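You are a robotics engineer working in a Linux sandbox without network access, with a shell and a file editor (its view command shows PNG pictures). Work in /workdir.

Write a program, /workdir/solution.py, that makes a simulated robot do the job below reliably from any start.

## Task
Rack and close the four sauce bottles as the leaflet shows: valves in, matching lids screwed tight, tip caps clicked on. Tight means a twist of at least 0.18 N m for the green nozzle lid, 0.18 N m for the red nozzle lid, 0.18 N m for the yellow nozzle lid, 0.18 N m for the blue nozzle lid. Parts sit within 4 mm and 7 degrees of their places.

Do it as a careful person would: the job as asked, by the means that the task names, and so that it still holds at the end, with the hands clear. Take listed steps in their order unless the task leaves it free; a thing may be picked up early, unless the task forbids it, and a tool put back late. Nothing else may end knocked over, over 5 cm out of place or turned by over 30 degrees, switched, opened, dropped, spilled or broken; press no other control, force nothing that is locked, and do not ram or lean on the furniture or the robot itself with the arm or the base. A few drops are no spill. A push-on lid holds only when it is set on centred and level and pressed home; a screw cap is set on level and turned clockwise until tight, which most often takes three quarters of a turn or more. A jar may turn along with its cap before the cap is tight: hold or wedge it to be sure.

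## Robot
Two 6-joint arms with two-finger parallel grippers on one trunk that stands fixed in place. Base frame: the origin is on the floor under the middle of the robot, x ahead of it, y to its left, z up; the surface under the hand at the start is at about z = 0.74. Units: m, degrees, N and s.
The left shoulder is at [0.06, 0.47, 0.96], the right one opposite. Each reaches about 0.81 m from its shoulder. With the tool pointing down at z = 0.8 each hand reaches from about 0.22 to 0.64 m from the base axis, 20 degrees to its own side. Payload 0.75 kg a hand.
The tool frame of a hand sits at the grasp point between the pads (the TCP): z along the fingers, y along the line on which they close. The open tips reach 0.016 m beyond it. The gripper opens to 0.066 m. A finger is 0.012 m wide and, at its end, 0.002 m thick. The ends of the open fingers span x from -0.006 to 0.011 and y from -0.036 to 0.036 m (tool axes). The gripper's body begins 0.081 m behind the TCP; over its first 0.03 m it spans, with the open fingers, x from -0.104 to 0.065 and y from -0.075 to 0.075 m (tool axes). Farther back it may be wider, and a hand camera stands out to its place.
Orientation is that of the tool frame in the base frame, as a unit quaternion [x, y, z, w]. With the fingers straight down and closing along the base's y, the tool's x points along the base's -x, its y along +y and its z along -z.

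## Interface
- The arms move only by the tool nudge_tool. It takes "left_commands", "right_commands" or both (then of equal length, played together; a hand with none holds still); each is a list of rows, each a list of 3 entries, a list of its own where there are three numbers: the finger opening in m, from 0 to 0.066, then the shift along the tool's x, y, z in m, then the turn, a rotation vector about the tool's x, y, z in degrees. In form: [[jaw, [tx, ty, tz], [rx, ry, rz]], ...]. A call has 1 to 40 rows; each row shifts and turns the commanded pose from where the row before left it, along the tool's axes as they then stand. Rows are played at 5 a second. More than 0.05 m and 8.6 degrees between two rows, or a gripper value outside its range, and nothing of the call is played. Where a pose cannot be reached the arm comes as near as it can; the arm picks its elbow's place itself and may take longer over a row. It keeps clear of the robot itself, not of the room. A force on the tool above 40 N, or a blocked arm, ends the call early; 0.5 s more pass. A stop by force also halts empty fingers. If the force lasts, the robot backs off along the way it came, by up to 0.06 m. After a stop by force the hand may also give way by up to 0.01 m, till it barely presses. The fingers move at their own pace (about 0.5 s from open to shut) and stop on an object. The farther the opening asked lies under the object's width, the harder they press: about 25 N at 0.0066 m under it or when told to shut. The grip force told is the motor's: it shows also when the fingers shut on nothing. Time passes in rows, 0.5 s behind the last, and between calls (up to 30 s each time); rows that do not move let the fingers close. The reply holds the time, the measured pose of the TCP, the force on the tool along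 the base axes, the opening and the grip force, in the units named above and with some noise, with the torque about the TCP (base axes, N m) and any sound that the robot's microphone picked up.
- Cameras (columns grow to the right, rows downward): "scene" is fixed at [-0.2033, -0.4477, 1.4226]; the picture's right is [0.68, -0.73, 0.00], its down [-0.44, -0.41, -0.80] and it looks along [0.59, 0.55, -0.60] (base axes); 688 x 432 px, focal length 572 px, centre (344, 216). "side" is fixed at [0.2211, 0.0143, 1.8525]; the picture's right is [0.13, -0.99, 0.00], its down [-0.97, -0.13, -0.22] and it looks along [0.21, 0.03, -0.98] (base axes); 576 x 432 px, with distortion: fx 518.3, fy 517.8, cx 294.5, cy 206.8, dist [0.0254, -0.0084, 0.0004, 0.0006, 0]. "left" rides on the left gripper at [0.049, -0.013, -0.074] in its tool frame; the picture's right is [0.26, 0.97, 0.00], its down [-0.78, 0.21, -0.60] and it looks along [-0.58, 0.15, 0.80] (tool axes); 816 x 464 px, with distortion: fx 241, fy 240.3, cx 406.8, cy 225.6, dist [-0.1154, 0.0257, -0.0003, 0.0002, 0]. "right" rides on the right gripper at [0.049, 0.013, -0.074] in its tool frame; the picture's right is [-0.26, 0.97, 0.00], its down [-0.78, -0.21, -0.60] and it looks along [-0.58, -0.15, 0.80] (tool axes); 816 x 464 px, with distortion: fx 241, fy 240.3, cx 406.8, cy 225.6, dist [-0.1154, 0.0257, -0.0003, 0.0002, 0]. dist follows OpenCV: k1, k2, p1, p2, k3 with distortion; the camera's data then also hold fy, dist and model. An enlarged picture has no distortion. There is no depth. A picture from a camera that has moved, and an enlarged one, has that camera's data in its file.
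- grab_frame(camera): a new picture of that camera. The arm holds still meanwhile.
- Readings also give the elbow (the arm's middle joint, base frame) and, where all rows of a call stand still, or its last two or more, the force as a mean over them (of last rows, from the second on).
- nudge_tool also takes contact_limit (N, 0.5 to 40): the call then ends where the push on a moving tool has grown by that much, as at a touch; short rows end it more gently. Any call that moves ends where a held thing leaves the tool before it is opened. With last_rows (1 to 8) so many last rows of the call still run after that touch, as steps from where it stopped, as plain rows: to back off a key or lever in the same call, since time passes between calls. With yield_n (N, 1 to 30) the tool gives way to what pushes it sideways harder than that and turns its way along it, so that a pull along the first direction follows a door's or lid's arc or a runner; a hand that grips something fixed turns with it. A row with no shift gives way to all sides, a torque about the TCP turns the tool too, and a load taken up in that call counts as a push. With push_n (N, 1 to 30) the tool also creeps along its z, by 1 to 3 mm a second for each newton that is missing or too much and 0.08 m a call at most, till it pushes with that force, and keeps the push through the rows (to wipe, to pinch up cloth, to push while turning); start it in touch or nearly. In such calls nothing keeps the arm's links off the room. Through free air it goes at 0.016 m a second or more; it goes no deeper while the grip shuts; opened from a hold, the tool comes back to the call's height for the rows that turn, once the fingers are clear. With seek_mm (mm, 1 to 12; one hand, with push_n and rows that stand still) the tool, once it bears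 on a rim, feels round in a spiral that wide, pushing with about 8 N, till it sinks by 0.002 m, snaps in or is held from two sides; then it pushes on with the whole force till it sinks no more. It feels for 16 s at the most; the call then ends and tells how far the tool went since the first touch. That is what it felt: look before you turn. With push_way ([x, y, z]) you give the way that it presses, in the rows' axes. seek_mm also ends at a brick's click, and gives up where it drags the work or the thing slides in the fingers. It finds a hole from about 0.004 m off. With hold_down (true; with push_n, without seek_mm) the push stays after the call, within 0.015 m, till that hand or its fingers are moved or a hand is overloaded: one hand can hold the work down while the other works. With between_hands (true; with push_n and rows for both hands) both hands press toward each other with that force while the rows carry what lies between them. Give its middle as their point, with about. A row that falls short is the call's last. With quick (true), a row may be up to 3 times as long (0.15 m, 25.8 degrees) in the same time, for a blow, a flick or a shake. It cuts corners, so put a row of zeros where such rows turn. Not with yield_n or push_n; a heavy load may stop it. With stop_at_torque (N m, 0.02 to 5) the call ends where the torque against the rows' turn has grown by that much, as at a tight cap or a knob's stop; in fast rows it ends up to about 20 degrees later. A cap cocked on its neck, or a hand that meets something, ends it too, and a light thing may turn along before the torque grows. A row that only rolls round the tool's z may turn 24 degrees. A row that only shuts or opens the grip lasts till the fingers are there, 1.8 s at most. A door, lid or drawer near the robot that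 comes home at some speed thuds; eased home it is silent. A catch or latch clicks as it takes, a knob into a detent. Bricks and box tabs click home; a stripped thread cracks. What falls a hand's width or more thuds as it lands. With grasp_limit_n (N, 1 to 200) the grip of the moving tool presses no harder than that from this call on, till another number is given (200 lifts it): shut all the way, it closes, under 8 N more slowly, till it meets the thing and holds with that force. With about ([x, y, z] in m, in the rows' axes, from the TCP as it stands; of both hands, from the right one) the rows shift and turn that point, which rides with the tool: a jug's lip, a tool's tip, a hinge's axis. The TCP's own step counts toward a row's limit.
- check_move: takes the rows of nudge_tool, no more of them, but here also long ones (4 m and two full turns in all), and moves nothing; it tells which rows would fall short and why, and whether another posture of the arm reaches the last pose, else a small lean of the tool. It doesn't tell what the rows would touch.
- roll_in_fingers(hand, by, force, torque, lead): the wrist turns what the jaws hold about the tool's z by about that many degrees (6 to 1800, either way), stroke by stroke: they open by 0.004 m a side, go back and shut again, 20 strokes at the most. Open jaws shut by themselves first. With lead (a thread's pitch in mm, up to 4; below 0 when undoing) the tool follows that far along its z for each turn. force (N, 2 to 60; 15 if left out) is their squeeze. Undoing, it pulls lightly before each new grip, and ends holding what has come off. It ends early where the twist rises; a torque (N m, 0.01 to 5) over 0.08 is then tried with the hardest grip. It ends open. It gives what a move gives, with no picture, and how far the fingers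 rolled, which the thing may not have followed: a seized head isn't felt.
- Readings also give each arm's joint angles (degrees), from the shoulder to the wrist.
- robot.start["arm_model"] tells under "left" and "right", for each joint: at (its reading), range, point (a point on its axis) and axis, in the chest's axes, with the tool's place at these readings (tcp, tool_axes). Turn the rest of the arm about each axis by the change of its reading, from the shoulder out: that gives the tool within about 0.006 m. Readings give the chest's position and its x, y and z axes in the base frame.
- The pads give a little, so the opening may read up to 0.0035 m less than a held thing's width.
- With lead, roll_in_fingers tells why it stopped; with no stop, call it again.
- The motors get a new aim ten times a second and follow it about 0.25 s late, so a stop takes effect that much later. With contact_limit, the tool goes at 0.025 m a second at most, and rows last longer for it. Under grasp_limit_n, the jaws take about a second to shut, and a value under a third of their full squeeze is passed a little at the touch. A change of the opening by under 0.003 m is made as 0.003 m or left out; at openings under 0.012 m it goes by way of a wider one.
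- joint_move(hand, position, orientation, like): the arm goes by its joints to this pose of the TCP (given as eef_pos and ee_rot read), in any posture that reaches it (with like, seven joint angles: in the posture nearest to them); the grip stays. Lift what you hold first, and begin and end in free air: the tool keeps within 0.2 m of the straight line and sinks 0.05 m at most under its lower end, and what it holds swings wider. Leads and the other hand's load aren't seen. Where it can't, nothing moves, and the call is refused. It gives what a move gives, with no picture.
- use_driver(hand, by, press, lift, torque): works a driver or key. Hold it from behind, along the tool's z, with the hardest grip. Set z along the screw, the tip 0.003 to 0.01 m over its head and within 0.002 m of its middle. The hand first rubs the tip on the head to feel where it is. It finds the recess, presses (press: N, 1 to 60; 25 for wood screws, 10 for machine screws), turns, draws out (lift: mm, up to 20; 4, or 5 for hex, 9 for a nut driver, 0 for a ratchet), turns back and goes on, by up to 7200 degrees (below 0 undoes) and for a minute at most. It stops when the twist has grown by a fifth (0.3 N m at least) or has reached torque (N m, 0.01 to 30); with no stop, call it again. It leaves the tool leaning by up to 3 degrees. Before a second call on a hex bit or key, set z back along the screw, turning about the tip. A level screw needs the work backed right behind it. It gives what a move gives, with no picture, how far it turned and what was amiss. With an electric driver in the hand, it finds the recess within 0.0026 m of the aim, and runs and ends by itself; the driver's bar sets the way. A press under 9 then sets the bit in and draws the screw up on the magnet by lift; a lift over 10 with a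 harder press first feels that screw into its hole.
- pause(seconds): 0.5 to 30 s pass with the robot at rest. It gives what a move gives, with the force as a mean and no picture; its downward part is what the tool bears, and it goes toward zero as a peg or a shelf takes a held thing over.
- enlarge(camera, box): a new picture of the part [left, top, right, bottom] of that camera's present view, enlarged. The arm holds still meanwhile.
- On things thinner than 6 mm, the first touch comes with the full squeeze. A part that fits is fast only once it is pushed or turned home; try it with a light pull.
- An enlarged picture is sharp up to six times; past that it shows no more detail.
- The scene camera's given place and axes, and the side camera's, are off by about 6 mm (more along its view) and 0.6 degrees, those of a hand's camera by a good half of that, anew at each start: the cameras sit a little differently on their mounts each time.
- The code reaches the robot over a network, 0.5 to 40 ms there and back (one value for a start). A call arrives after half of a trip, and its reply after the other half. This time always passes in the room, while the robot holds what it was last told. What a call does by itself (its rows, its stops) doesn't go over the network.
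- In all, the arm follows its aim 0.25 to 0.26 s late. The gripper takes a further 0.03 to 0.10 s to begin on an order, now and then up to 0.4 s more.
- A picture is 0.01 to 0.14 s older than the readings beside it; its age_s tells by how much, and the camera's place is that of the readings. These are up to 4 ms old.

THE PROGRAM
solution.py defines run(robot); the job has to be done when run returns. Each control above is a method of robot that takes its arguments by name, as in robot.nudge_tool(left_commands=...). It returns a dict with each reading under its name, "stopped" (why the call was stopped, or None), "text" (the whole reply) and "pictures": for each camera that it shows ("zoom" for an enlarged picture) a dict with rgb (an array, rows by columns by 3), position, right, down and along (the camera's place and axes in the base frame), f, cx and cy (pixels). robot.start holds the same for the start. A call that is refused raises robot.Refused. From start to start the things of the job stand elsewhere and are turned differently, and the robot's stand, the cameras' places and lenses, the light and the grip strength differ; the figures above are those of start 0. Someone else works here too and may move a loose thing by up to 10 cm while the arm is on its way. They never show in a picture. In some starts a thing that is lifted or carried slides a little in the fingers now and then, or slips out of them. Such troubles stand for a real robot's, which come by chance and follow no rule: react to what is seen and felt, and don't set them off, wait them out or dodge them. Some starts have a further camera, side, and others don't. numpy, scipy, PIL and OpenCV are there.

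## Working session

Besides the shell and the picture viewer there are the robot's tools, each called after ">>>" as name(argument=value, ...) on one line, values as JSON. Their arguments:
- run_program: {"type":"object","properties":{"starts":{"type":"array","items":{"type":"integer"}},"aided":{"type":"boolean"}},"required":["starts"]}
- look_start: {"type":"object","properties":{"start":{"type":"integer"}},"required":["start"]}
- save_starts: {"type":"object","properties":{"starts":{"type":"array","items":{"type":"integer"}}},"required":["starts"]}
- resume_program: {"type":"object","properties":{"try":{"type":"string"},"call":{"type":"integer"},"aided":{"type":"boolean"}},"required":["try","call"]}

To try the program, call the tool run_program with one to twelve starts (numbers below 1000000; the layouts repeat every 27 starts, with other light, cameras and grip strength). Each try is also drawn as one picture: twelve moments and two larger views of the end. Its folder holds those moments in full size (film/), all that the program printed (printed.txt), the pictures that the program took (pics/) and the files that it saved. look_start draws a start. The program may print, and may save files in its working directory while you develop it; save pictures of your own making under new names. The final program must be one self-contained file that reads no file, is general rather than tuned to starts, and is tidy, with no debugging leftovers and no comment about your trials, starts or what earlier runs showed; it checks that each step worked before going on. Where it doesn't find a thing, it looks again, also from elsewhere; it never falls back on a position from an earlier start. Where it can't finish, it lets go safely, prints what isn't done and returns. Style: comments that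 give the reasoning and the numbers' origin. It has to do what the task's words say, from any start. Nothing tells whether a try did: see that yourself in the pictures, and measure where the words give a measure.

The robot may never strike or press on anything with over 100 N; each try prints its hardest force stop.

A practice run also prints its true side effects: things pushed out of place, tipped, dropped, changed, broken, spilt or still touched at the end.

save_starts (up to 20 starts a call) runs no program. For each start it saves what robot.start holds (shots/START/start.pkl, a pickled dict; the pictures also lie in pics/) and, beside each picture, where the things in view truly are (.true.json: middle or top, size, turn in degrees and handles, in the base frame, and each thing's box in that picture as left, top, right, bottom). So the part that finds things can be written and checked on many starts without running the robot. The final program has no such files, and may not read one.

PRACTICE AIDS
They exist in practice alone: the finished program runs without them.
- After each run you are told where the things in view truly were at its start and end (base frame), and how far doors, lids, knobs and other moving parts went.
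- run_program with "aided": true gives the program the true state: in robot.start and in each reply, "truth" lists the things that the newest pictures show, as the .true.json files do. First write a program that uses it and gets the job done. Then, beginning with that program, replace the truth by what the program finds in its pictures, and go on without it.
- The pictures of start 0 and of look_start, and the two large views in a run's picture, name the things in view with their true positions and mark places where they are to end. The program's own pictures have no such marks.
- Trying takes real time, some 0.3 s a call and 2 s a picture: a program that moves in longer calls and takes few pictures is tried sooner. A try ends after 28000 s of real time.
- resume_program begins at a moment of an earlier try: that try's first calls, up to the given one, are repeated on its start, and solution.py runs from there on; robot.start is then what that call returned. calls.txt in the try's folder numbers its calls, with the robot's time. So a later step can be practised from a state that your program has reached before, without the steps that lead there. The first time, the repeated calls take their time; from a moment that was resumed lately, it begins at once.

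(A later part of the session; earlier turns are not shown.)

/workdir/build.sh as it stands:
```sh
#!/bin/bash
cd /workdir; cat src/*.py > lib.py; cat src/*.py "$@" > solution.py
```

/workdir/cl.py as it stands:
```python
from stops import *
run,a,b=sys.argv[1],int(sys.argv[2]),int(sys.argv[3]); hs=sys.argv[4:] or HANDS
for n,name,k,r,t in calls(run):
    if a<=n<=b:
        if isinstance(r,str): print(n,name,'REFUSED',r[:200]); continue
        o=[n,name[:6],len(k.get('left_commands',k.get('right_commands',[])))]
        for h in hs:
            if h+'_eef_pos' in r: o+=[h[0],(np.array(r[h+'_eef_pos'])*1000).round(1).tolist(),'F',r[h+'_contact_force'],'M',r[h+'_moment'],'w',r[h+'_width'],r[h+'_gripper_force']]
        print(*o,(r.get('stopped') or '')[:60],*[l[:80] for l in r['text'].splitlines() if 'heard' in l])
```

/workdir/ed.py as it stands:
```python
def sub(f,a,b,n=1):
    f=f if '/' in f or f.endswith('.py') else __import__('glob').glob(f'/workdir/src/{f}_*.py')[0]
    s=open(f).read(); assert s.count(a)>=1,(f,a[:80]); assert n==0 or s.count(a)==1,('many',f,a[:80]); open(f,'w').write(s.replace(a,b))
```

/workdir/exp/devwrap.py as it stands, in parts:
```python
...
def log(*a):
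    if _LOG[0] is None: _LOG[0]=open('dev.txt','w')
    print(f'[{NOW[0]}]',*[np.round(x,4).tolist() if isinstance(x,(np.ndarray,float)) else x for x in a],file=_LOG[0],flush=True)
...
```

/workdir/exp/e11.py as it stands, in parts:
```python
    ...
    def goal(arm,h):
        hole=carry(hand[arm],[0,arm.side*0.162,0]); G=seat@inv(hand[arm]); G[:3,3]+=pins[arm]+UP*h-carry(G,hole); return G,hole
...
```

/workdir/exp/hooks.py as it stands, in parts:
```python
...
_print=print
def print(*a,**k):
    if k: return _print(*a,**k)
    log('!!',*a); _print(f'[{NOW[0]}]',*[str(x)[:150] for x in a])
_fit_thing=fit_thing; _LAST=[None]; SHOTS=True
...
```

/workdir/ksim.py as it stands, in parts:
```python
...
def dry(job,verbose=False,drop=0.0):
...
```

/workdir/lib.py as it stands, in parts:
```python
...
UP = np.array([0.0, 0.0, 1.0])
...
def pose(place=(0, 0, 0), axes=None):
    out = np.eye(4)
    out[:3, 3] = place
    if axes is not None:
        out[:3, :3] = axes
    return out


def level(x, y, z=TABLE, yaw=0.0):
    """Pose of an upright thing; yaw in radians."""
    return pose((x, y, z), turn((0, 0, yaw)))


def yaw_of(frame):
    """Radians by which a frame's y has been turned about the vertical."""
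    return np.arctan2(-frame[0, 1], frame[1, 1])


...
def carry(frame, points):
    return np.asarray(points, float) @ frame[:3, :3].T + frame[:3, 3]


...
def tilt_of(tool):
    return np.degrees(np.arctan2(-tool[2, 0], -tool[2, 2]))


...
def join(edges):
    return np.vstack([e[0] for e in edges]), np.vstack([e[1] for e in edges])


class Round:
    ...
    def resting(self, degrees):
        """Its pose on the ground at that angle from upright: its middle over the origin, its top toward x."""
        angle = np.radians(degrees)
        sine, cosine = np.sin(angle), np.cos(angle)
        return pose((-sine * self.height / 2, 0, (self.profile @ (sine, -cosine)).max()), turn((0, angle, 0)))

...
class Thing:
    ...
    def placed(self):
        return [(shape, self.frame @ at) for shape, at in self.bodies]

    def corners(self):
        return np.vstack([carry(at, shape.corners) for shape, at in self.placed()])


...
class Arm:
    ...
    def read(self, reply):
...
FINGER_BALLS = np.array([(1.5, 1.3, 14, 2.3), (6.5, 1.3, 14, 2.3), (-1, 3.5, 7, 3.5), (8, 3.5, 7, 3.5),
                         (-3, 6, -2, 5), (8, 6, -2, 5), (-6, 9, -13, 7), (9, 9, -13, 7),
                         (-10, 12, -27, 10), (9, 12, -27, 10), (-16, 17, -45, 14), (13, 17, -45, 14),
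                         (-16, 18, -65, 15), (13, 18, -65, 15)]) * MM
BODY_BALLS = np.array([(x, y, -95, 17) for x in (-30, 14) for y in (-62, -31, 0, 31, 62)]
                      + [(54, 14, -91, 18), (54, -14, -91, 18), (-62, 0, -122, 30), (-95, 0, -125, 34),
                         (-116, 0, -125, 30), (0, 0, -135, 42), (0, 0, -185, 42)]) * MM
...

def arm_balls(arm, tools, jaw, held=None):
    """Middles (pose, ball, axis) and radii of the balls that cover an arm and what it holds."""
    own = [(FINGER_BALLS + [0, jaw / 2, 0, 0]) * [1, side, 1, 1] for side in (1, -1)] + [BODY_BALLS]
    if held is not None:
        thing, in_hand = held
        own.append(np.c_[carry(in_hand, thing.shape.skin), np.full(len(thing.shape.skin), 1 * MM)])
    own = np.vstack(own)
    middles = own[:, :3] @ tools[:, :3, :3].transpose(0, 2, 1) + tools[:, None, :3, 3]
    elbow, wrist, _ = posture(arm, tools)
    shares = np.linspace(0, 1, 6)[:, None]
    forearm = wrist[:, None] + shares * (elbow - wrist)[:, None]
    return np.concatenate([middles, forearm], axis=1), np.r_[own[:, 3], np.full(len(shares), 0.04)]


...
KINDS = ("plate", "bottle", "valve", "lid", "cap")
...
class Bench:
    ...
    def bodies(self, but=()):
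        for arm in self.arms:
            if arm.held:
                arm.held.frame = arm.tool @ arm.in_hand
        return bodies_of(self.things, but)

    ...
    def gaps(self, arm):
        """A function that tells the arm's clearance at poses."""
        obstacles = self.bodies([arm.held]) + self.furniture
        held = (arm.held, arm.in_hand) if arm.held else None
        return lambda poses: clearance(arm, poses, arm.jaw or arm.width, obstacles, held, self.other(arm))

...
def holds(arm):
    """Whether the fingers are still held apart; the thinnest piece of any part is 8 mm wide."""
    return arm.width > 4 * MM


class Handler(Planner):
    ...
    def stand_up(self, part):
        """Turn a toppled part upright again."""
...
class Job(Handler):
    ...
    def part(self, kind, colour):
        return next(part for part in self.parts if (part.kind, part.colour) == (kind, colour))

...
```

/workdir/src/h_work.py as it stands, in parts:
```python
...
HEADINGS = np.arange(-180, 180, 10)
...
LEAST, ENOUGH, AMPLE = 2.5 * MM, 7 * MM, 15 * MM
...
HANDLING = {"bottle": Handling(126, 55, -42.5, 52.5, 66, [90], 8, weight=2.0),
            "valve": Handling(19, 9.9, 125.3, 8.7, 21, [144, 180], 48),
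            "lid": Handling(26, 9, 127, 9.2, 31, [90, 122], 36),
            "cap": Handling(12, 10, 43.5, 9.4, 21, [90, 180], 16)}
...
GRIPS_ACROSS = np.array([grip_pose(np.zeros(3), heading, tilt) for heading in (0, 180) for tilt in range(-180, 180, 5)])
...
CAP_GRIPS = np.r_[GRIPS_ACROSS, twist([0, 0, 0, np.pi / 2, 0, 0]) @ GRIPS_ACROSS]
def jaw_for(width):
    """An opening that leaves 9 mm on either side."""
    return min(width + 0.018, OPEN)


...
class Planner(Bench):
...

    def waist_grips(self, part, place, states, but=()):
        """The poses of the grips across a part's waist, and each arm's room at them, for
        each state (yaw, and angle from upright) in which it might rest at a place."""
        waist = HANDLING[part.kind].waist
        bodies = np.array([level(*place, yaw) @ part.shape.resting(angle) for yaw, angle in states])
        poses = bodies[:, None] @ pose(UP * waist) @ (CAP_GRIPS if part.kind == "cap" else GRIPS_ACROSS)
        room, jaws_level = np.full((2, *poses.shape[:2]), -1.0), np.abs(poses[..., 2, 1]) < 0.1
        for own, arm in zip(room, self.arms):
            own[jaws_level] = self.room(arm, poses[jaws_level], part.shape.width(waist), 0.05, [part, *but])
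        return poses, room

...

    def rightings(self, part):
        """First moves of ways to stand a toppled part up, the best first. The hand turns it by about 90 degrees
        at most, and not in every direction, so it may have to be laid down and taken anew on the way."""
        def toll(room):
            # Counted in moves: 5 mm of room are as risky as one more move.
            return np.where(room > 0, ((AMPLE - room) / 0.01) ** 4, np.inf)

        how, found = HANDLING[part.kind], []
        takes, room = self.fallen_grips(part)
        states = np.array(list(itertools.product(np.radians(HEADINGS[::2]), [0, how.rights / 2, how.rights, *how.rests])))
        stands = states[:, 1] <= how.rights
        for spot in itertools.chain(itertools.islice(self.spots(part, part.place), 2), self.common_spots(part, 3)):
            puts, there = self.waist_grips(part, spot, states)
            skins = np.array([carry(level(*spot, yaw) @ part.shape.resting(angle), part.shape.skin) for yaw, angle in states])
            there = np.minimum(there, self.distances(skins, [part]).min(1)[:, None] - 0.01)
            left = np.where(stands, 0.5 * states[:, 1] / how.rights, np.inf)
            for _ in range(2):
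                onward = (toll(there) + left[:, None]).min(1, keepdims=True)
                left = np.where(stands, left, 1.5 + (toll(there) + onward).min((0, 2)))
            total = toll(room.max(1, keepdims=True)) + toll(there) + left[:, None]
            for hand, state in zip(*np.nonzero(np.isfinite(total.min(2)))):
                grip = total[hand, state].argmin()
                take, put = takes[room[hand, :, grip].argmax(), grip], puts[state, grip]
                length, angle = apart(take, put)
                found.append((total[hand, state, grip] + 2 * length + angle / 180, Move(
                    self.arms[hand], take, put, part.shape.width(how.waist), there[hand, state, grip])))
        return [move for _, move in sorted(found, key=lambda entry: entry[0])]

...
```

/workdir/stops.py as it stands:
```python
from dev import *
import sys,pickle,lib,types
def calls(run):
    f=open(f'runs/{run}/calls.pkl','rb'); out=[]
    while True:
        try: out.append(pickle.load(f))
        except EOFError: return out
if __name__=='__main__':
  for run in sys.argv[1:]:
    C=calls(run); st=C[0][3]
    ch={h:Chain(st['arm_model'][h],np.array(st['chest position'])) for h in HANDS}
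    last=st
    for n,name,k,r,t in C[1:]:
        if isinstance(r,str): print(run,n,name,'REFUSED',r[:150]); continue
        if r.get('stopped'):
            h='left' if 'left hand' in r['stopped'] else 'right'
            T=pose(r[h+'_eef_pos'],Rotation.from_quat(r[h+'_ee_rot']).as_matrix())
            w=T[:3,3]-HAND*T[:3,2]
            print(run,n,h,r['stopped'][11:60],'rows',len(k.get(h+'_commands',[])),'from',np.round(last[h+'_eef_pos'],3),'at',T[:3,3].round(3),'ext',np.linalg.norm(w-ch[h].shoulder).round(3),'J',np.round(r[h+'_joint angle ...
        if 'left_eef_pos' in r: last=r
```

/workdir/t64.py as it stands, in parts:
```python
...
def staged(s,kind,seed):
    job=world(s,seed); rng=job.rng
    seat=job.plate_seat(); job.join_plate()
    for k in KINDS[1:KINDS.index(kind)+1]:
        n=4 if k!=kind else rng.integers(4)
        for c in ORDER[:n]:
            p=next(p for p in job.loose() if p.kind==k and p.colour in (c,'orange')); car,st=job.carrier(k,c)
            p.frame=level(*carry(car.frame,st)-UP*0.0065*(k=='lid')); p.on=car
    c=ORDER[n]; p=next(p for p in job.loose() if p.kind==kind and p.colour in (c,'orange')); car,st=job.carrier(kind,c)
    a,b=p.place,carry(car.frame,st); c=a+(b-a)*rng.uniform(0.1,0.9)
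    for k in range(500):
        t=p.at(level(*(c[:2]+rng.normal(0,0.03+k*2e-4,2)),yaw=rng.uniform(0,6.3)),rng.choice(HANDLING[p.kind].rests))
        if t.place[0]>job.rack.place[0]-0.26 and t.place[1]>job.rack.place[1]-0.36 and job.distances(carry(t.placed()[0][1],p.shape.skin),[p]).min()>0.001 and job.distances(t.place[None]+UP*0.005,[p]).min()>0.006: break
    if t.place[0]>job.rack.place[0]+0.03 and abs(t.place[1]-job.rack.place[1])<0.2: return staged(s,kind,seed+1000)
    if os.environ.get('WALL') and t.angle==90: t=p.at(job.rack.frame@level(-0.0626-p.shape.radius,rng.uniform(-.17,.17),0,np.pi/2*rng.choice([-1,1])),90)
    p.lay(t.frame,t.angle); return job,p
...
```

```bash
cd /workdir; export OMP_NUM_THREADS=1
python3 - <<'E'
from ed import sub
s=open('src/h_work.py').read()
a=s.index("    def waist_grips(self"); b=s.index("    def rightings(self")
s=s[:a]+'''    def waist_grips(self, part, bodies, but=()):
        """For each of these poses of a part: the grips on its waist, and each arm's room at them."""
        waist = HANDLING[part.kind].waist
        width = part.shape.width(waist)
        poses = bodies[:, None] @ pose(UP * waist) @ (CAP_GRIPS if part.kind == "cap" else GRIPS_ACROSS)
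        fingers, ground = finger_balls(jaw_for(width)), (bodies[0, 2, :3] @ part.shape.corners.T).min() + bodies[0, 2, 3]
        fit = (poses[..., 2, :3] @ fingers[:, :3].T - fingers[:, 3]).min(2) + poses[..., 2, 3] > ground
        room = np.full((2, *fit.shape), -1.0)
        for own, arm in zip(room, self.arms):
            own[fit] = self.room(arm, poses[fit], width, 0.05, [part, *but])
        return poses, room

    def fallen_grips(self, part, but=()):
        """The same as it lies. On its head it may be taken from any side; on its side, where level jaws
        have no room, with jaws that lean by 20 degrees, which still get past it on their way down."""
        rolls = (0, -20, 20) if part.angle % 180 else HEADINGS[::2]
        poses, room = self.waist_grips(part, np.array([part.placed()[0][1] @ level(0, 0, 0, a) for a in np.radians(rolls)]), but)
        return poses, np.where(np.abs(poses[..., 2, 1]) < 0.1, room, room.clip(max=ENOUGH))

'''+s[b:]
open('src/h_work.py','w').write(s)
sub('h','''            puts, there = self.waist_grips(part, spot, states)
            skins = np.array([carry(level(*spot, yaw) @ part.shape.resting(angle), part.shape.skin) for yaw, angle in states])
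''','''            bodies = np.array([level(*spot, yaw) @ part.shape.resting(angle) for yaw, angle in states])
            puts, there = self.waist_grips(part, bodies)
            skins = np.array([carry(body, part.shape.skin) for body in bodies])
''')
sub('e','''def arm_balls(arm, tools, jaw, held=None):
    """Middles (pose, ball, axis) and radii of the balls that cover an arm and what it holds."""
    own = [(FINGER_BALLS + [0, jaw / 2, 0, 0]) * [1, side, 1, 1] for side in (1, -1)] + [BODY_BALLS]
''','''def finger_balls(jaw):
    return np.vstack([(FINGER_BALLS + [0, jaw / 2, 0, 0]) * [1, side, 1, 1] for side in (1, -1)])


def arm_balls(arm, tools, jaw, held=None):
    """Middles (pose, ball, axis) and radii of the balls that cover an arm and what it holds."""
    own = [finger_balls(jaw), BODY_BALLS]
''')
sub('t64.py',"-0.0626-p.shape.radius","-0.0621-np.sqrt(p.shape.radius**2-max(0,p.shape.radius-0.009)**2)")
E
./build.sh; (python3 t64.py 0 60 > /tmp/a.txt & WALL=1 python3 t64.py 60 120 > /tmp/b.txt; wait); cat /tmp/a.txt /tmp/b.txt | grep -c OK;  cat /tmp/a.txt /tmp/b.txt | grep "FAIL\|view" | cut -c1-220
```

```text
117
FAIL 90 blue lid 122 [473.0, -225.0] rel [12.0, -203.0] yaw -11 room -5.0 -4.8 0 [] 4 ['lib.NoWay: no hand can stand the blue lid up']
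FAIL 98 blue lid 122 [598.0, -228.0] rel [35.0, -200.0] yaw 38 room -1.1 -1.1 0 [] 3 ['lib.NoWay: no hand can stand the blue lid up']
FAIL 102 green lid 90 [372.0, 144.0] rel [-81.0, 48.0] yaw 90 room 7.0 7.0 2 [13.3, 12.2] 9 ['NoWay: the left arm finds no free way to [0.322 0.14  0.81 ]']
```

```bash
cd /workdir; export OMP_NUM_THREADS=1
cat > t65.py <<'E'
from t64 import *
seed=int(sys.argv[1]); s=seed%27; kind=KINDS[1+seed%4]; job,p=staged(s,kind,seed)
_route=lib.route
def route(start,goal,gaps,edges=None,long_way=False):
    r=_route(start,goal,gaps,edges,long_way)
    print('ROUTE',r is not None,start[:3,3].round(3),round(tilt_of(start)),round(np.degrees(yaw_of(start))),goal[:3,3].round(3),round(tilt_of(goal)),round(np.degrees(yaw_of(goal))),'held',edges is not None,long_way,'gaps',gaps(np.array([start,goal])).round(4))
    return r
lib.route=route
job.work=lambda: job.stand_up(p); S=dry(job,True); print(S.bad[-1:])
E
WALL=1 python3 t65.py 102 | cut -c1-200 | tail -12
```

```text
('green lid', 'l', 0, 0, 90, 13.3) [372. 144. 740.] [319. 125. 776.]
ROUTE True [0.36 0.42 1.09] 10 -10 [0.368 0.122 0.815] 0 -90 held False False gaps [0.04   0.0124]
ROUTE True [0.368 0.122 0.815] 0 -91 [0.319 0.125 0.816] 0 -100 held True False gaps [0.0197 0.0349]
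ROUTE True [0.319 0.125 0.837] 0 -100 [0.36 0.42 1.09] 10 -10 held False False gaps [0.04 0.04]
ROUTE True [ 0.36 -0.42  1.09] 10 10 [0.304 0.089 0.865] 20 70 held False False gaps [0.04 0.04]
ROUTE True [0.304 0.089 0.865] 20 70 [ 0.36 -0.42  1.09] 10 10 held False False gaps [0.04 0.04]
ROUTE True [0.36 0.42 1.09] 10 -10 [0.308 0.149 0.874] 5 -50 held False False gaps [0.04 0.04]
ROUTE True [0.322 0.14  0.811] -40 80 [0.32  0.142 0.8  ] 50 60 held True False gaps [0.0138 0.0387]
('green lid', 'l', -40, 50, 90, 12.2) [323. 146. 740.] [320. 142. 760.]
ROUTE False [0.308 0.149 0.874] 5 -50 [0.322 0.14  0.81 ] -40 80 held False True gaps [0.04   0.0136]
ROUTE False [0.308 0.149 0.874] 5 -50 [0.322 0.14  0.81 ] -40 80 held False False gaps [0.04   0.0136]
['                                                                                              ~~~~~~~~~~~~~^^^^^^^\n  File "/workdir/lib.py", line 1910, in fetch\n    goal = move.put @ inv(self.gras
```

```bash
cd /workdir; export OMP_NUM_THREADS=1
python3 - <<'E'
from ed import sub
sub('exp/hooks.py',"""    log('!!',*a); _print(f'[{NOW[0]}]',*[str(x)[:150] for x in a])""","""    log('!!',*a); t=' '.join(str(x)[:110] for x in a)
    if t not in _SAID and len(_SAID)<7 or t[:3] in('All','Not'): _SAID.add(t); _print(f'[{NOW[0]}]',t)
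_SAID=set()""")
E
./build.sh exp/devwrap.py exp/hooks.py; python3 -c "import solution"; rm -rf runs/032*/fit runs/034*/pics; df -h /workdir | tail -1
```

```text
/dev/vda        252G  5.0G   77G   7% /
```

>>> run_program(starts=[47,30,32,49,43,27])

```text
start 47: the program ran to its end; ended at 1283 s after 789 calls; force stops 1, the hardest at 40 N; side effects: none; picture: runs/035_start47/film.png
truly, at the start (base frame, m): black bottle plate middle [0.472, -0.071, 0.745], turned -88.0 degrees; mint sauce bottle middle [0.689, 0.276, 0.807], turned -84.0 degrees; drip valve middle [0.407, 0.285, 0.751], turned 126.0 degrees; red wine jus bottle middle [0.482, 0.207, 0.807], turned 1.0 degrees; drip valve middle [0.6, 0.322, 0.751], turned -25.0 degrees; mustard bottle middle [0.589, 0.234, 0.807], turned 37.0 degrees; drip valve middle [0.384, -0.344, 0.751], turned -22.0 degrees; aioli bottle middle [0.432, 0.368, 0.807], turned 36.0 degrees; drip valve middle [0.46, -0.339, 0.751], turned -11.0 degrees; green nozzle lid middle [0.629, -0.25, 0.767], turned 153.0 degrees; green tip cap middle [0.681, -0.142, 0.75], turned -71.0 degrees; red nozzle lid middle [0.64, -0.354, 0.767], turned 155.0 degrees; red tip cap middle [0.478, 0.137, 0.75], turned 45.0 degrees; yellow nozzle lid middle [0.777, -0.294, 0.767], turned 123.0 degrees; yellow tip cap middle [0.425, 0.169, 0.75], turned -136.0 degrees; blue nozzle lid middle [0.532, -0.316, 0.767], turned -72.0 degrees
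truly, at the end (base frame, m): black bottle plate middle [0.612, -0.015, 0.797], turned -90.0 degrees; mint sauce bottle middle [0.612, 0.092, 0.817], turned -176.0 degrees; drip valve middle [0.612, 0.092, 0.886], turned -69.0 degrees; red wine jus bottle middle [0.613, 0.022, 0.817], turned 170.0 degrees; drip valve middle [0.614, 0.022, 0.886], turned 102.0 degrees; mustard bottle middle [0.85, 0.227, 0.77], turned 41.0 degrees; drip valve middle [0.384, -0.344, 0.751], turned -22.0 degrees; aioli bottle middle [0.611, -0.122, 0.817], turned -96.0 degrees; drip valve middle [0.612, -0.122, 0.886], turned -113.0 degrees; green nozzle lid middle [0.612, 0.092, 0.897], turned -158.0 degrees; green tip cap middle [0.612, 0.092, 0.924], turned 129.0 degrees; red nozzle lid middle [0.613, 0.022, 0.897], turned 171.0 degrees; red tip cap middle [0.613, 0.022, 0.924], turned 95.0 degrees; yellow nozzle lid middle [0.777, -0.294, 0.767], turned 123.0 degrees; yellow tip cap middle [0.425, 0.169, 0.75], turned -136.0 degrees; blue nozzle lid middle [0.611, -0.122, 0.897], turned -3.0 degrees
[156] a move was stopped: stopped in row 4 (left hand): the force on the tool passed its limit at 40 N (the readings
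[185] no hand can stand the yellow bottle up
[740] no longer where it was: blue cap
[789] Not done: yellow bottle, yellow valve, yellow lid, yellow cap

start 30: the program ran to its end; ended at 1223 s after 818 calls; force stops 0; side effects: none; picture: runs/035_start30/film.png
truly, at the start (base frame, m): black bottle plate middle [0.341, -0.063, 0.745], turned -89.0 degrees; mint sauce bottle middle [0.636, 0.3, 0.807], turned -156.0 degrees; drip valve middle [0.489, 0.179, 0.751], turned 51.0 degrees; red wine jus bottle middle [0.387, 0.271, 0.807], turned -91.0 degrees; drip valve middle [0.229, 0.282, 0.751], turned 139.0 degrees; mustard bottle middle [0.36, 0.164, 0.807], turned 5.0 degrees; drip valve middle [0.37, -0.388, 0.751], turned -69.0 degrees; aioli bottle middle [0.243, 0.126, 0.807], turned -46.0 degrees; drip valve middle [0.236, -0.319, 0.751], turned 78.0 degrees; green nozzle lid middle [0.413, -0.317, 0.767], turned 4.0 degrees; green tip cap middle [0.249, -0.091, 0.75], turned -13.0 degrees; red nozzle lid middle [0.484, -0.41, 0.767], turned 85.0 degrees; red tip cap middle [0.33, -0.274, 0.75], turned 102.0 degrees; yellow nozzle lid middle [0.247, -0.392, 0.767], turned -5.0 degrees; yellow tip cap middle [0.314, -0.355, 0.75], turned -171.0 degrees; blue nozzle lid middle [0.524, -0.32, 0.767], turned -92.0 degrees
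truly, at the end (base frame, m): black bottle plate middle [0.463, -0.065, 0.797], turned -90.0 degrees; mint sauce bottle middle [0.465, 0.042, 0.817], turned 66.0 degrees; drip valve middle [0.465, -0.029, 0.886], turned -46.0 degrees; red wine jus bottle middle [0.464, -0.029, 0.817], turned 159.0 degrees; drip valve middle [0.464, 0.042, 0.886], turned 106.0 degrees; mustard bottle middle [0.462, -0.1, 0.817], turned -42.0 degrees; drip valve middle [0.462, -0.1, 0.886], turned -172.0 degrees; aioli bottle middle [0.462, -0.171, 0.817], turned -135.0 degrees; drip valve middle [0.462, -0.172, 0.886], turned 13.0 degrees; green nozzle lid middle [0.465, 0.042, 0.897], turned 18.0 degrees; green tip cap middle [0.465, 0.042, 0.924], turned 67.0 degrees; red nozzle lid middle [0.464, -0.029, 0.897], turned 47.0 degrees; red tip cap middle [0.464, -0.029, 0.924], turned -7.0 degrees; yellow nozzle lid middle [0.462, -0.1, 0.897], turned 162.0 degrees; yellow tip cap middle [0.462, -0.1, 0.924], turned -30.0 degrees; blue nozzle lid middle [0.462, -0.171, 0.897], turned -47.0 degrees
[818] All four bottles are racked and closed.

start 32: the program ran to its end; ended at 1377 s after 888 calls; force stops 0; side effects: none; picture: runs/035_start32/film.png
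truly, at the start (base frame, m): black bottle plate middle [0.338, 0.085, 0.745], turned -90.0 degrees; mint sauce bottle middle [0.561, 0.412, 0.807], turned -106.0 degrees; drip valve middle [0.256, 0.438, 0.751], turned -107.0 degrees; red wine jus bottle middle [0.403, 0.318, 0.807], turned -171.0 degrees; drip valve middle [0.333, 0.412, 0.751], turned 69.0 degrees; mustard bottle middle [0.502, 0.312, 0.807], turned -95.0 degrees; drip valve middle [0.636, -0.225, 0.751], turned 54.0 degrees; aioli bottle middle [0.237, 0.256, 0.807], turned 114.0 degrees; drip valve middle [0.224, -0.208, 0.751], turned 173.0 degrees; green nozzle lid middle [0.386, -0.224, 0.767], turned -179.0 degrees; green tip cap middle [0.237, -0.159, 0.75], turned -16.0 degrees; red nozzle lid middle [0.427, -0.143, 0.767], turned 11.0 degrees; red tip cap middle [0.296, -0.162, 0.75], turned -171.0 degrees; yellow nozzle lid middle [0.303, -0.225, 0.767], turned -163.0 degrees; yellow tip cap middle [0.251, 0.069, 0.75], turned -87.0 degrees; blue nozzle lid middle [0.548, -0.124, 0.767], turned -90.0 degrees
truly, at the end (base frame, m): black bottle plate middle [0.462, 0.085, 0.797], turned -90.0 degrees; mint sauce bottle middle [0.462, 0.192, 0.817], turned 123.0 degrees; drip valve middle [0.463, 0.192, 0.886], turned 50.0 degrees; red wine jus bottle middle [0.462, 0.121, 0.817], turned 57.0 degrees; mustard bottle middle [0.463, 0.05, 0.817], turned 116.0 degrees; drip valve middle [0.462, 0.05, 0.886], turned -3.0 degrees; aioli bottle middle [0.462, -0.022, 0.817], turned 113.0 degrees; green nozzle lid middle [0.462, 0.192, 0.897], turned -59.0 degrees; green tip cap middle [0.462, 0.192, 0.924], turned 106.0 degrees; red nozzle lid middle [0.462, 0.121, 0.897], turned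 110.0 degrees; red tip cap middle [0.239, -0.208, 0.75], turned 177.0 degrees; yellow nozzle lid middle [0.463, 0.05, 0.897], turned 9.0 degrees; yellow tip cap middle [0.463, 0.05, 0.924], turned -166.0 degrees; blue nozzle lid middle [0.462, -0.022, 0.897], turned -19.0 degrees; blue tip cap middle [0.462, -0.022, 0.924], turned -118.0 degrees; black mill head middle [0.368, 0.543, 0.757], turned -90.0 degrees
[640] no longer where it was: red cap
[714] no cap for the red slot is seen standing
[888] Not done: red cap

start 49: the program ran to its end; ended at 1528 s after 955 calls; force stops 6, the hardest at 41 N; side effects: none; picture: runs/035_start49/film.png
truly, at the start (base frame, m): black bottle plate middle [0.342, 0.087, 0.745], turned -88.0 degrees; mint sauce bottle middle [0.657, 0.408, 0.807], turned 66.0 degrees; drip valve middle [0.207, 0.296, 0.751], turned 113.0 degrees; red wine jus bottle middle [0.422, 0.329, 0.807], turned 65.0 degrees; drip valve middle [0.272, 0.473, 0.751], turned 12.0 degrees; mustard bottle middle [0.362, 0.439, 0.807], turned -79.0 degrees; drip valve middle [0.267, -0.278, 0.751], turned -121.0 degrees; aioli bottle middle [0.255, 0.383, 0.807], turned 139.0 degrees; drip valve middle [0.247, -0.184, 0.751], turned -179.0 degrees; green nozzle lid middle [0.45, -0.165, 0.767], turned -59.0 degrees; green tip cap middle [0.2, -0.219, 0.75], turned -53.0 degrees; red nozzle lid middle [0.473, -0.246, 0.767], turned -2.0 degrees; red tip cap middle [0.215, 0.132, 0.75], turned 101.0 degrees; yellow nozzle lid middle [0.341, -0.194, 0.767], turned -167.0 degrees; yellow tip cap middle [0.27, -0.082, 0.75], turned -156.0 degrees; blue nozzle lid middle [0.653, -0.2, 0.767], turned 45.0 degrees
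truly, at the end (base frame, m): black bottle plate middle [0.462, 0.084, 0.797], turned -90.0 degrees; mint sauce bottle middle [0.461, 0.191, 0.817], turned -114.0 degrees; drip valve middle [0.461, 0.191, 0.886], turned -94.0 degrees; red wine jus bottle middle [0.463, 0.121, 0.817], turned -59.0 degrees; drip valve middle [0.461, -0.025, 0.886], turned -118.0 degrees; mustard bottle middle [0.461, 0.05, 0.817], turned 42.0 degrees; drip valve middle [0.46, 0.05, 0.886], turned 29.0 degrees; aioli bottle middle [0.461, -0.024, 0.817], turned -82.0 degrees; drip valve middle [0.464, 0.122, 0.886], turned -170.0 degrees; green nozzle lid middle [0.461, 0.191, 0.897], turned 29.0 degrees; green tip cap middle [0.461, 0.191, 0.924], turned 86.0 degrees; red nozzle lid middle [0.463, 0.121, 0.897], turned -14.0 degrees; red tip cap middle [0.463, 0.121, 0.924], turned 180.0 degrees; yellow nozzle lid middle [0.461, 0.05, 0.897], turned 164.0 degrees; yellow tip cap middle [0.461, 0.05, 0.924], turned -116.0 degrees; blue nozzle lid middle [0.461, -0.024, 0.897], turned 146.0 degrees
[99] a move was stopped: stopped in row 4 (left hand): the held thing left the tool; the commanded pose is now the 
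[790] no longer where it was: blue cap
[820] the blue cap is not seen where it was
[858] a move was stopped: stopped in row 1 (right hand): the force on the tool passed its limit at 40 N (the reading
[920] a move was stopped: stopped in row 1 (left hand): the force on the tool passed its limit at 40 N (the readings
[936] a move was stopped: stopped in row 1 (left hand): the force on the tool passed its limit at 41 N (the readings
[944] a move was stopped: stopped in row 10 (left hand): the force on the tool passed its limit at 40 N (the reading
[955] Not done: blue cap

start 43: the program ran to its end; ended at 1723 s after 1072 calls; force stops 1, the hardest at 40 N; side effects: none; picture: runs/035_start43/film.png
truly, at the start (base frame, m): black bottle plate middle [0.492, -0.018, 0.745], turned -92.0 degrees; mint sauce bottle middle [0.401, 0.358, 0.807], turned -59.0 degrees; drip valve middle [0.481, 0.274, 0.751], turned 95.0 degrees; red wine jus bottle middle [0.395, 0.092, 0.807], turned -137.0 degrees; drip valve middle [0.669, 0.339, 0.751], turned -54.0 degrees; mustard bottle middle [0.687, 0.212, 0.807], turned -100.0 degrees; drip valve middle [0.709, -0.29, 0.751], turned -150.0 degrees; aioli bottle middle [0.558, 0.33, 0.807], turned 58.0 degrees; drip valve middle [0.429, -0.357, 0.751], turned 18.0 degrees; green nozzle lid middle [0.524, -0.306, 0.767], turned -79.0 degrees; green tip cap middle [0.538, -0.24, 0.75], turned -60.0 degrees; red nozzle lid middle [0.604, -0.323, 0.767], turned -94.0 degrees; red tip cap middle [0.42, -0.09, 0.75], turned -125.0 degrees; yellow nozzle lid middle [0.39, -0.274, 0.767], turned 27.0 degrees; yellow tip cap middle [0.714, -0.346, 0.75], turned 128.0 degrees; blue nozzle lid middle [0.608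, -0.253, 0.767], turned -87.0 degrees
truly, at the end (base frame, m): black bottle plate middle [0.613, -0.015, 0.797], turned -90.0 degrees; mint sauce bottle middle [0.613, 0.093, 0.817], turned 106.0 degrees; drip valve middle [0.613, 0.021, 0.886], turned -115.0 degrees; red wine jus bottle middle [0.613, 0.021, 0.817], turned 6.0 degrees; drip valve middle [0.614, 0.092, 0.886], turned 155.0 degrees; mustard bottle middle [0.614, -0.05, 0.817], turned 20.0 degrees; drip valve middle [0.614, -0.05, 0.886], turned 123.0 degrees; aioli bottle middle [0.611, -0.124, 0.817], turned -81.0 degrees; drip valve middle [0.611, -0.124, 0.886], turned 164.0 degrees; green nozzle lid middle [0.613, 0.093, 0.897], turned 67.0 degrees; green tip cap middle [0.613, 0.093, 0.924], turned 39.0 degrees; red nozzle lid middle [0.613, 0.021, 0.897], turned -69.0 degrees; red tip cap middle [0.613, 0.021, 0.924], turned 161.0 degrees; yellow nozzle lid middle [0.614, -0.05, 0.897], turned 13.0 degrees; yellow tip cap middle [0.614, -0.05, 0.924], turned 142.0 degrees; blue nozzle lid middle [0.611, -0.124, 0.897], turned -75.0 degrees
[88] the left arm finds no free way to [0.61  0.018 0.953]
[121] a move was stopped: stopped in row 20 (left hand): the force on the tool passed its limit at 40 N (the reading
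[265] the left arm finds no free way to [0.611 0.017 0.953]
[301] the right arm finds no free way to [0.61  0.01  0.951]
[427] no longer where it was: valve
[1072] All four bottles are racked and closed.

start 27: the program ran to its end; ended at 1363 s after 828 calls; force stops 0; side effects: none; picture: runs/035_start27/film.png
truly, at the start (base frame, m): black bottle plate middle [0.417, 0.021, 0.745], turned -90.0 degrees; mint sauce bottle middle [0.587, 0.31, 0.807], turned -117.0 degrees; drip valve middle [0.318, 0.231, 0.751], turned -141.0 degrees; red wine jus bottle middle [0.341, 0.347, 0.807], turned 67.0 degrees; drip valve middle [0.769, 0.408, 0.751], turned 109.0 degrees; mustard bottle middle [0.673, 0.344, 0.807], turned 174.0 degrees; drip valve middle [0.338, -0.148, 0.751], turned -113.0 degrees; aioli bottle middle [0.505, 0.334, 0.807], turned 2.0 degrees; drip valve middle [0.463, -0.312, 0.751], turned 30.0 degrees; green nozzle lid middle [0.562, -0.285, 0.767], turned -78.0 degrees; green tip cap middle [0.348, -0.292, 0.75], turned 124.0 degrees; red nozzle lid middle [0.69, -0.273, 0.767], turned 0.0 degrees; red tip cap middle [0.402, -0.295, 0.75], turned -111.0 degrees; yellow nozzle lid middle [0.409, -0.238, 0.767], turned -98.0 degrees; yellow tip cap middle [0.497, -0.229, 0.75], turned -113.0 degrees; blue nozzle lid middle [0.607, -0.21, 0.767], turned -100.0 degrees
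truly, at the end (base frame, m): black bottle plate middle [0.564, 0.036, 0.797], turned -90.0 degrees; mint sauce bottle middle [0.563, 0.143, 0.817], turned 144.0 degrees; drip valve middle [0.564, 0.072, 0.886], turned 13.0 degrees; red wine jus bottle middle [0.565, 0.073, 0.817], turned -121.0 degrees; drip valve middle [0.563, 0.144, 0.886], turned -73.0 degrees; mustard bottle middle [0.565, 0.0, 0.817], turned 23.0 degrees; drip valve middle [0.565, -0.001, 0.886], turned -91.0 degrees; aioli bottle middle [0.565, -0.072, 0.817], turned -139.0 degrees; drip valve middle [0.565, -0.073, 0.886], turned 47.0 degrees; green nozzle lid middle [0.563, 0.143, 0.897], turned 116.0 degrees; green tip cap middle [0.563, 0.143, 0.924], turned 45.0 degrees; red nozzle lid middle [0.565, 0.073, 0.897], turned 52.0 degrees; red tip cap middle [0.565, 0.073, 0.924], turned -171.0 degrees; yellow nozzle lid middle [0.565, 0.0, 0.897], turned 101.0 degrees; yellow tip cap middle [0.565, 0.0, 0.924], turned -23.0 degrees; blue nozzle lid middle [0.565, -0.072, 0.897], turned -89.0 degrees
[264] no longer where it was: valve
[828] All four bottles are racked and closed.
```

```bash
cd /workdir; echo ---47; grep -B14 -A8 "^\[156\] !!" runs/035_start47/dev.txt | cut -c1-170; echo ---43;  grep -A3 -B8 "^\[\(88\|121\|265\|301\)\] !!" runs/035_start43/dev.txt | grep -v "stands\|gone?" | cut -c1-170; python3 cl.py 035_start47 155 159 left | cut -c1-250
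```

```text
---47
[144]   look l red bottle held 0.62 470 [-1.6, 0.7, 0.0, 0.3, 0.7, -0.0]
[144]   inserted [-1.0, 1.3, 2.3] lean 0.1
[147]   look l red bottle  0.67 568 [0.1, 0.1, 0.4, -0.0, -0.4, 0.0]
[147]   stands red bottle [610.3, 25.2, 750.2]
[148] checkpoint bottleyellow
[148] ===== bottle yellow cpu 30 real 254
[148] RELOCATE yellow bottle
[148] FETCH yellow bottle [771.6, 310.0, 739.1] angle 0 left tilt 45 45 h -10 0 room 9.2 to [410.3, -1.7, 866.0]
[150]   look l yellow bottle  0.68 296 [-0.5, 0.0, -0.4, 0.1, -0.2, 0.0]
[150]   stands yellow bottle [771.1, 310.1, 738.7]
[152]   look l yellow bottle  0.77 625 [0.5, 0.5, -0.0, 0.3, -0.2, -0.0]
[152]   stands yellow bottle [771.7, 310.6, 738.7]
[154]   settle 2 [-0.1, -0.5, 0.4]
[155]   grasped w 41.0 sq 33.3 pad-part [-0.4, -0.2, 126.3]
[156] !! a move was stopped: stopped in row 4 (left hand): the force on the tool passed its limit at 40 N (the readings are from after the stop); the commanded pose is no
[156] RECOVER
[159]   lower from [-0.0, 0.0, 20.9]
[164] ===== bottle yellow cpu 30 real 281
[164] SEEK bottle [('yellow bottle', 0)]
[180]   cand yellow bottle [(0.38, 0.46)]
[180] EXAMINE yellow bottle [815.3, 258.3, 740.0] [90]
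[183]    match 0 0 [781.1, 247.7, 740.1] 0.24 134
[183]    match 90 134 [807.7, 270.6, 740.1] 0.91 118
---43
[79] FETCH red bottle [395.2, 88.6, 740.0] angle 0 left tilt 40 40 h 10 -40 room 6.2 to [612.5, 15.7, 875.0]
[82]   look l red bottle  0.76 347 [-0.3, -1.9, 1.5, -0.0, -0.4, -0.0]
[84]   look l red bottle  0.8 675 [-0.2, 0.2, -0.3, 0.1, -0.5, 0.0]
[85]   settle 1 [-0.5, -0.6, 0.2]
[86]   grasped w 40.9 sq 25.1 pad-part [-0.3, -0.1, 126.5]
[88]   look l red bottle held 0.77 638 [0.1, 0.7, -0.2, 0.3, -0.5, -0.0]
[88] !! the left arm finds no free way to [0.61  0.018 0.953]
[88] RECOVER
[90]   lower from [0.0, 0.0, 20.5]
[91]   lowered [0.1, -0.4, 0.4] [0.5, -1.5, 1.6]
--
[112] FETCH yellow bottle [745.5, 279.1, 739.0] angle 0 left tilt 55 55 h -50 0 room 12.5 to [422.4, -0.3, 866.0]
[114]   look l yellow bottle  0.73 301 [0.6, -1.2, 0.5, -0.1, -0.7, 0.0]
[116]   look l yellow bottle  0.73 540 [-0.6, 0.4, -0.6, 0.0, -0.4, 0.0]
[117]   settle 1 [0.9, -0.3, 0.4]
[118]   grasped w 41.6 sq 25.3 pad-part [1.9, -0.2, 126.7]
[120]   look l yellow bottle held 0.76 555 [1.0, -0.9, -0.0, -0.3, -0.5, 0.0]
[121] !! a move was stopped: stopped in row 20 (left hand): the force on the tool passed its limit at 40 N (the readings are from after the stop); the commanded pose is n
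[121] RECOVER
[124]   lower from [0.0, 0.0, 69.8]
[129] ===== bottle yellow cpu 30 real 247
--
[255] FETCH red bottle [394.9, 87.2, 740.0] angle 0 left tilt 40 40 h 10 -40 room 4.4 to [612.5, 15.7, 875.0]
[258]   look l red bottle  0.78 356 [1.1, 0.8, 1.1, 0.1, -0.4, -0.0]
[260]   look l red bottle  0.77 653 [-0.2, -0.0, -0.0, 0.1, -0.4, 0.0]
[262]   settle 2 [0.4, -0.5, 0.2]
[263]   grasped w 40.9 sq 24.6 pad-part [0.4, -0.3, 126.4]
[265]   look l red bottle held 0.8 661 [-0.1, 0.6, -0.3, 0.2, -0.5, 0.0]
[265] !! the left arm finds no free way to [0.611 0.017 0.953]
[265] RECOVER
[267]   lower from [0.0, 0.0, 18.6]
[268]   lowered [1.4, 0.1, -0.2] [-0.1, -1.1, 0.8]
--
[288] FETCH red bottle [397.4, 89.7, 740.0] angle 0 right tilt 50 50 h 10 60 room 4.0 to [612.5, 15.7, 875.0]
[291]   look r red bottle  0.7 310 [-0.1, 1.5, 0.0, -0.1, -0.5, 0.0]
[293]   look r red bottle  0.65 513 [0.4, -0.0, -0.6, -0.2, -0.5, -0.0]
[298]   settle 5 [-1.9, 0.3, -0.5]
[299]   grasped w 40.9 sq 24.9 pad-part [-2.1, 0.1, 125.6]
[301]   look r red bottle held 0.69 543 [0.3, -1.0, 0.4, -0.4, -0.7, -0.0]
[301] !! the right arm finds no free way to [0.61  0.01  0.951]
[301] RECOVER
[303]   lower from [0.0, 0.0, 19.0]
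[309] checkpoint bottlered
155 nudge_ 2 l [767.7, 301.0, 880.6] F [22.3, -5.7, -0.5] M [0.02, 0.29, 0.05] w 0.041 33.3 
156 nudge_ 4 l [766.0, 301.3, 888.8] F [-7.1, 1.5, -1.8] M [0.0, -0.25, -0.02] w 0.041 32.7 stopped in row 4 (left hand): the force on the tool passed i
157 joint_ 0 l [765.5, 301.3, 888.3] F [2.4, -0.9, -2.6] M [0.12, 0.23, 0.02] w 0.041 32.9 
158 nudge_ 4 l [767.0, 300.8, 903.2] F [-2.5, 0.4, -7.6] M [-0.02, -0.31, -0.01] w 0.041 33.4 
159 nudge_ 4 l [768.2, 301.1, 920.0] F [9.2, -2.5, -7.1] M [-0.06, 0.15, 0.04] w 0.041 32.8 
```

```bash
cd /workdir; echo ---32; sed -n '/^\[63[0-9]\]/,/^\[72[0-9]\]/p' runs/035_start32/dev.txt | grep -v "match\|checkpoint"| head -40 | cut -c1-170; echo ---49; sed -n '/^\[78[0-9]\] ==/,$p' runs/035_start49/dev.txt | grep -v "match\|checkpoint\|gone?" | head -70 | cut -c1-170
```

```text
---32
[635]   stroke 26.0 0.2367 z 870.4 w 41.3
[637]   look r blue lid  0.58 517 [-0.5, 1.6, 0.2, -0.0, 0.5, 0.0]
[637]   stands blue lid [460.2, -25.5, 870.6]
[638] ===== cap red cpu 81 real 1425
[638] FETCH red cap [293.5, -167.9, 740.0] angle 0 right tilt 45 45 h 130 70 room 11.7 to [459.7, 117.5, 927.1]
[640]   gone? red cap True None
[640] !! no longer where it was: red cap
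[640] RECOVER
[644] ===== cap red cpu 82 real 1436
[644] SEEK cap [('red cap', 0)]
[660] EXAMINE red cap [235.6, -210.8, 740.0] [90, 180]
[663]   examined False 0 [293.5, -167.9, 740.0] 130
[714] !! no cap for the red slot is seen standing
[714] RECOVER
[719] ===== cap red cpu 89 real 1568
[719] SEEK cap [('red cap', 1)]
[735] EXAMINE red cap [235.6, -210.8, 740.0] [90, 180]
[738]   examined False 0 [293.5, -167.9, 740.0] 130
[789] !! no cap for the red slot is seen standing
[789] RECOVER
[794] ===== cap yellow cpu 96 real 1677
[794] SEEK cap [('red cap', 2)]
[794] FETCH yellow cap [248.1, 65.9, 740.0] angle 0 right tilt 30 30 h 130 50 room 14.9 to [459.5, 46.9, 926.8]
[796]   look r yellow cap  0.67 41 [1.0, -1.2, -0.7, 0.5, 0.2, 0.0]
[796]   stands yellow cap [248.4, 67.5, 739.3]
[798]   look r yellow cap  0.53 198 [-1.1, 0.3, 1.6, 1.0, -0.3, 0.0]
[798]   stands yellow cap [248.8, 66.4, 740.9]
[803]   settle 5 [1.3, 0.1, -0.2]
[804]   grasped w 14.9 sq 31.3 pad-part [1.2, 0.0, 12.1]
[806]   look r yellow cap held 0.64 185 [-0.3, -0.1, 0.1, 1.0, 0.3, 0.0]
[808]   look r yellow cap held 0.52 151 [-0.4, 0.1, 0.2, 0.2, 0.7, 0.0]
[809]   look r yellow lid  0.61 372 [1.3, 0.2, -0.5, 0.1, 0.6, 0.0]
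[815]   settle 5 [-1.0, -0.1, -2.9]
[816]   lower from [0.0, 0.0, 1.1]
[817]   lowered [0.5, 0.7, 0.1] [1.9, 2.7, 1.5]
[818]   look r yellow cap held 0.33 95 [0.1, -0.1, -0.3, -0.2, 1.9, 0.0]
[819]   look r yellow cap held 0.36 74 [0.4, -0.1, -0.5, 0.0, 1.9, 0.0]
[819]   inserted [0.8, 0.9, 1.5] lean 1.5
[821]   click True [-8.4, -10.1, -4.1]
[824]   look r yellow cap  0.64 260 [-0.8, -0.5, -1.0, -0.7, -4.7, -0.0]
---49
[787] ===== cap blue cpu 80 real 1691
[787] FETCH blue cap [259.8, 106.5, 740.0] angle 0 right tilt 20 20 h 110 50 room 15.0 to [456.8, -26.6, 926.2]
[790] !! no longer where it was: blue cap
[790] RECOVER
[794] ===== cap blue cpu 80 real 1703
[794] SEEK cap [('blue cap', 0)]
[810] EXAMINE blue cap [213.8, 64.6, 740.0] [90, 180]
[815]   examined True 180 [213.7, 64.1, 720.9] 0
[815] STAND UP blue cap 180
[815] FETCH blue cap [213.7, 64.1, 720.9] angle 180 left tilt 15 15 h -180 -80 room 11.5 to [308.8, -27.9, 749.0]
[817]   look l blue cap  0.83 45 [0.8, 0.4, 14.5, 0.1, 0.9, 0.0]
[817]   stands blue cap [212.9, 63.7, 735.5]
[819]   look l blue cap  0.32 137 [5.6, 1.1, -1.4, -0.1, -1.0, 0.0]
[820]   look l blue cap  0.35 102 [5.6, 1.1, -1.5, -0.3, -0.8, 0.0]
[820] !! the blue cap is not seen where it was
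[820] RECOVER
[825] ===== cap blue cpu 90 real 1756
[825] SEEK cap [('blue cap', 0)]
[841] EXAMINE blue cap [213.8, 64.6, 740.0] [90, 180]
[848]   examined True 180 [213.3, 63.8, 727.6] 0
[848] STAND UP blue cap 180
[848] FETCH blue cap [213.3, 63.8, 727.6] angle 180 right tilt -35 55 h -40 120 room 7.9 to [228.5, 62.6, 748.0]
[850]   look r blue cap  0.59 19 [-0.5, 0.8, 2.9, -0.0, 0.0, 0.0]
[850]   stands blue cap [213.3, 64.7, 730.5]
[852]   look r blue cap  0.52 156 [-1.0, -0.8, 1.0, -0.5, 0.5, 0.0]
[852]   stands blue cap [212.1, 64.8, 731.5]
[857]   settle 5 [3.5, 2.2, 8.3]
[858] !! a move was stopped: stopped in row 1 (right hand): the force on the tool passed its limit at 40 N (the readings are from after the stop); the commanded pose is n
[858] RECOVER
[863] ===== cap blue cpu 101 real 1817
[863] STAND UP blue cap 180
[863] FETCH blue cap [212.1, 64.8, 731.5] angle 180 left tilt -35 55 h -40 -120 room 7.9 to [228.5, 61.7, 748.0]
[865]   look l blue cap  0.87 26 [-1.0, 4.3, -9.1, 0.0, -0.2, 0.0]
[865]   stands blue cap [214.1, 68.7, 722.4]
[867]   look l blue cap  0.14 54 [-1.1, -0.4, 2.0, 0.2, -0.0, 0.0]
[868]   look l blue cap  0.18 50 [-1.3, -0.4, 1.5, 0.2, -0.0, -0.0]
[868] !! the blue cap is not seen where it was
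[868] RECOVER
[872] ===== cap blue cpu 108 real 1838
[872] SEEK cap [('blue cap', 0)]
[888] EXAMINE blue cap [213.8, 67.1, 740.0] [90, 180]
[895]   examined True 180 [214.6, 64.7, 727.4] 0
[895] STAND UP blue cap 180
[895] FETCH blue cap [214.6, 64.7, 727.4] angle 180 right tilt -35 55 h -40 120 room 7.9 to [228.5, 62.6, 748.0]
[897]   look r blue cap  0.53 17 [-1.2, 0.8, 2.5, -0.0, 0.0, -0.0]
[897]   stands blue cap [214.2, 66.0, 729.9]
[899]   look r blue cap  0.57 160 [-0.7, -0.2, 1.5, -0.7, 0.6, 0.0]
[899]   stands blue cap [213.5, 66.3, 731.4]
[904]   settle 5 [1.4, 1.4, 8.6]
[905] !! a move was stopped: stopped in row 1 (right hand): the force on the tool passed its limit at 40 N (the readings are from after the stop); the commanded pose is n
[905] RECOVER
[910] ===== cap blue cpu 118 real 1904
[910] STAND UP blue cap 180
[910] FETCH blue cap [213.5, 66.3, 731.4] angle 180 left tilt -35 55 h -40 -120 room 7.9 to [228.5, 61.7, 748.0]
[912]   look l blue cap  0.91 29 [0.4, 1.5, 0.9, 0.0, 0.1, -0.0]
[912]   stands blue cap [214.8, 67.2, 732.3]
[914]   look l blue cap  0.83 232 [-1.4, 1.0, -0.7, 1.0, 1.7, -0.0]
[914]   stands blue cap [214.4, 68.9, 731.6]
[919]   settle 5 [-0.3, 0.0, 8.8]
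[920] !! a move was stopped: stopped in row 1 (left hand): the force on the tool passed its limit at 40 N (the readings are from after the stop); the commanded pose is no
[920] RECOVER
[924] ===== cap blue cpu 125 real 1936
[924] STAND UP blue cap 180
[924] FETCH blue cap [214.4, 68.9, 731.6] angle 180 left tilt -35 55 h 40 -120 room 7.9 to [228.5, 71.7, 748.0]
[926]   look l blue cap  0.25 8 [-3.1, -2.1, -1.4, 0.1, 0.0, -0.0]
[927]   look l blue cap  0.65 136 [-2.1, -2.3, 6.5, 1.1, 1.1, -0.0]
[927]   stands blue cap [214.2, 65.7, 738.1]
[929]   look l blue cap  0.27 100 [-1.8, 1.0, -0.3, 0.5, -0.1, -0.0]
[930]   look l blue cap  0.43 94 [-1.4, 0.6, -5.8, -0.2, 0.8, -0.0]
[930]   stands blue cap [212.7, 65.3, 732.3]
```

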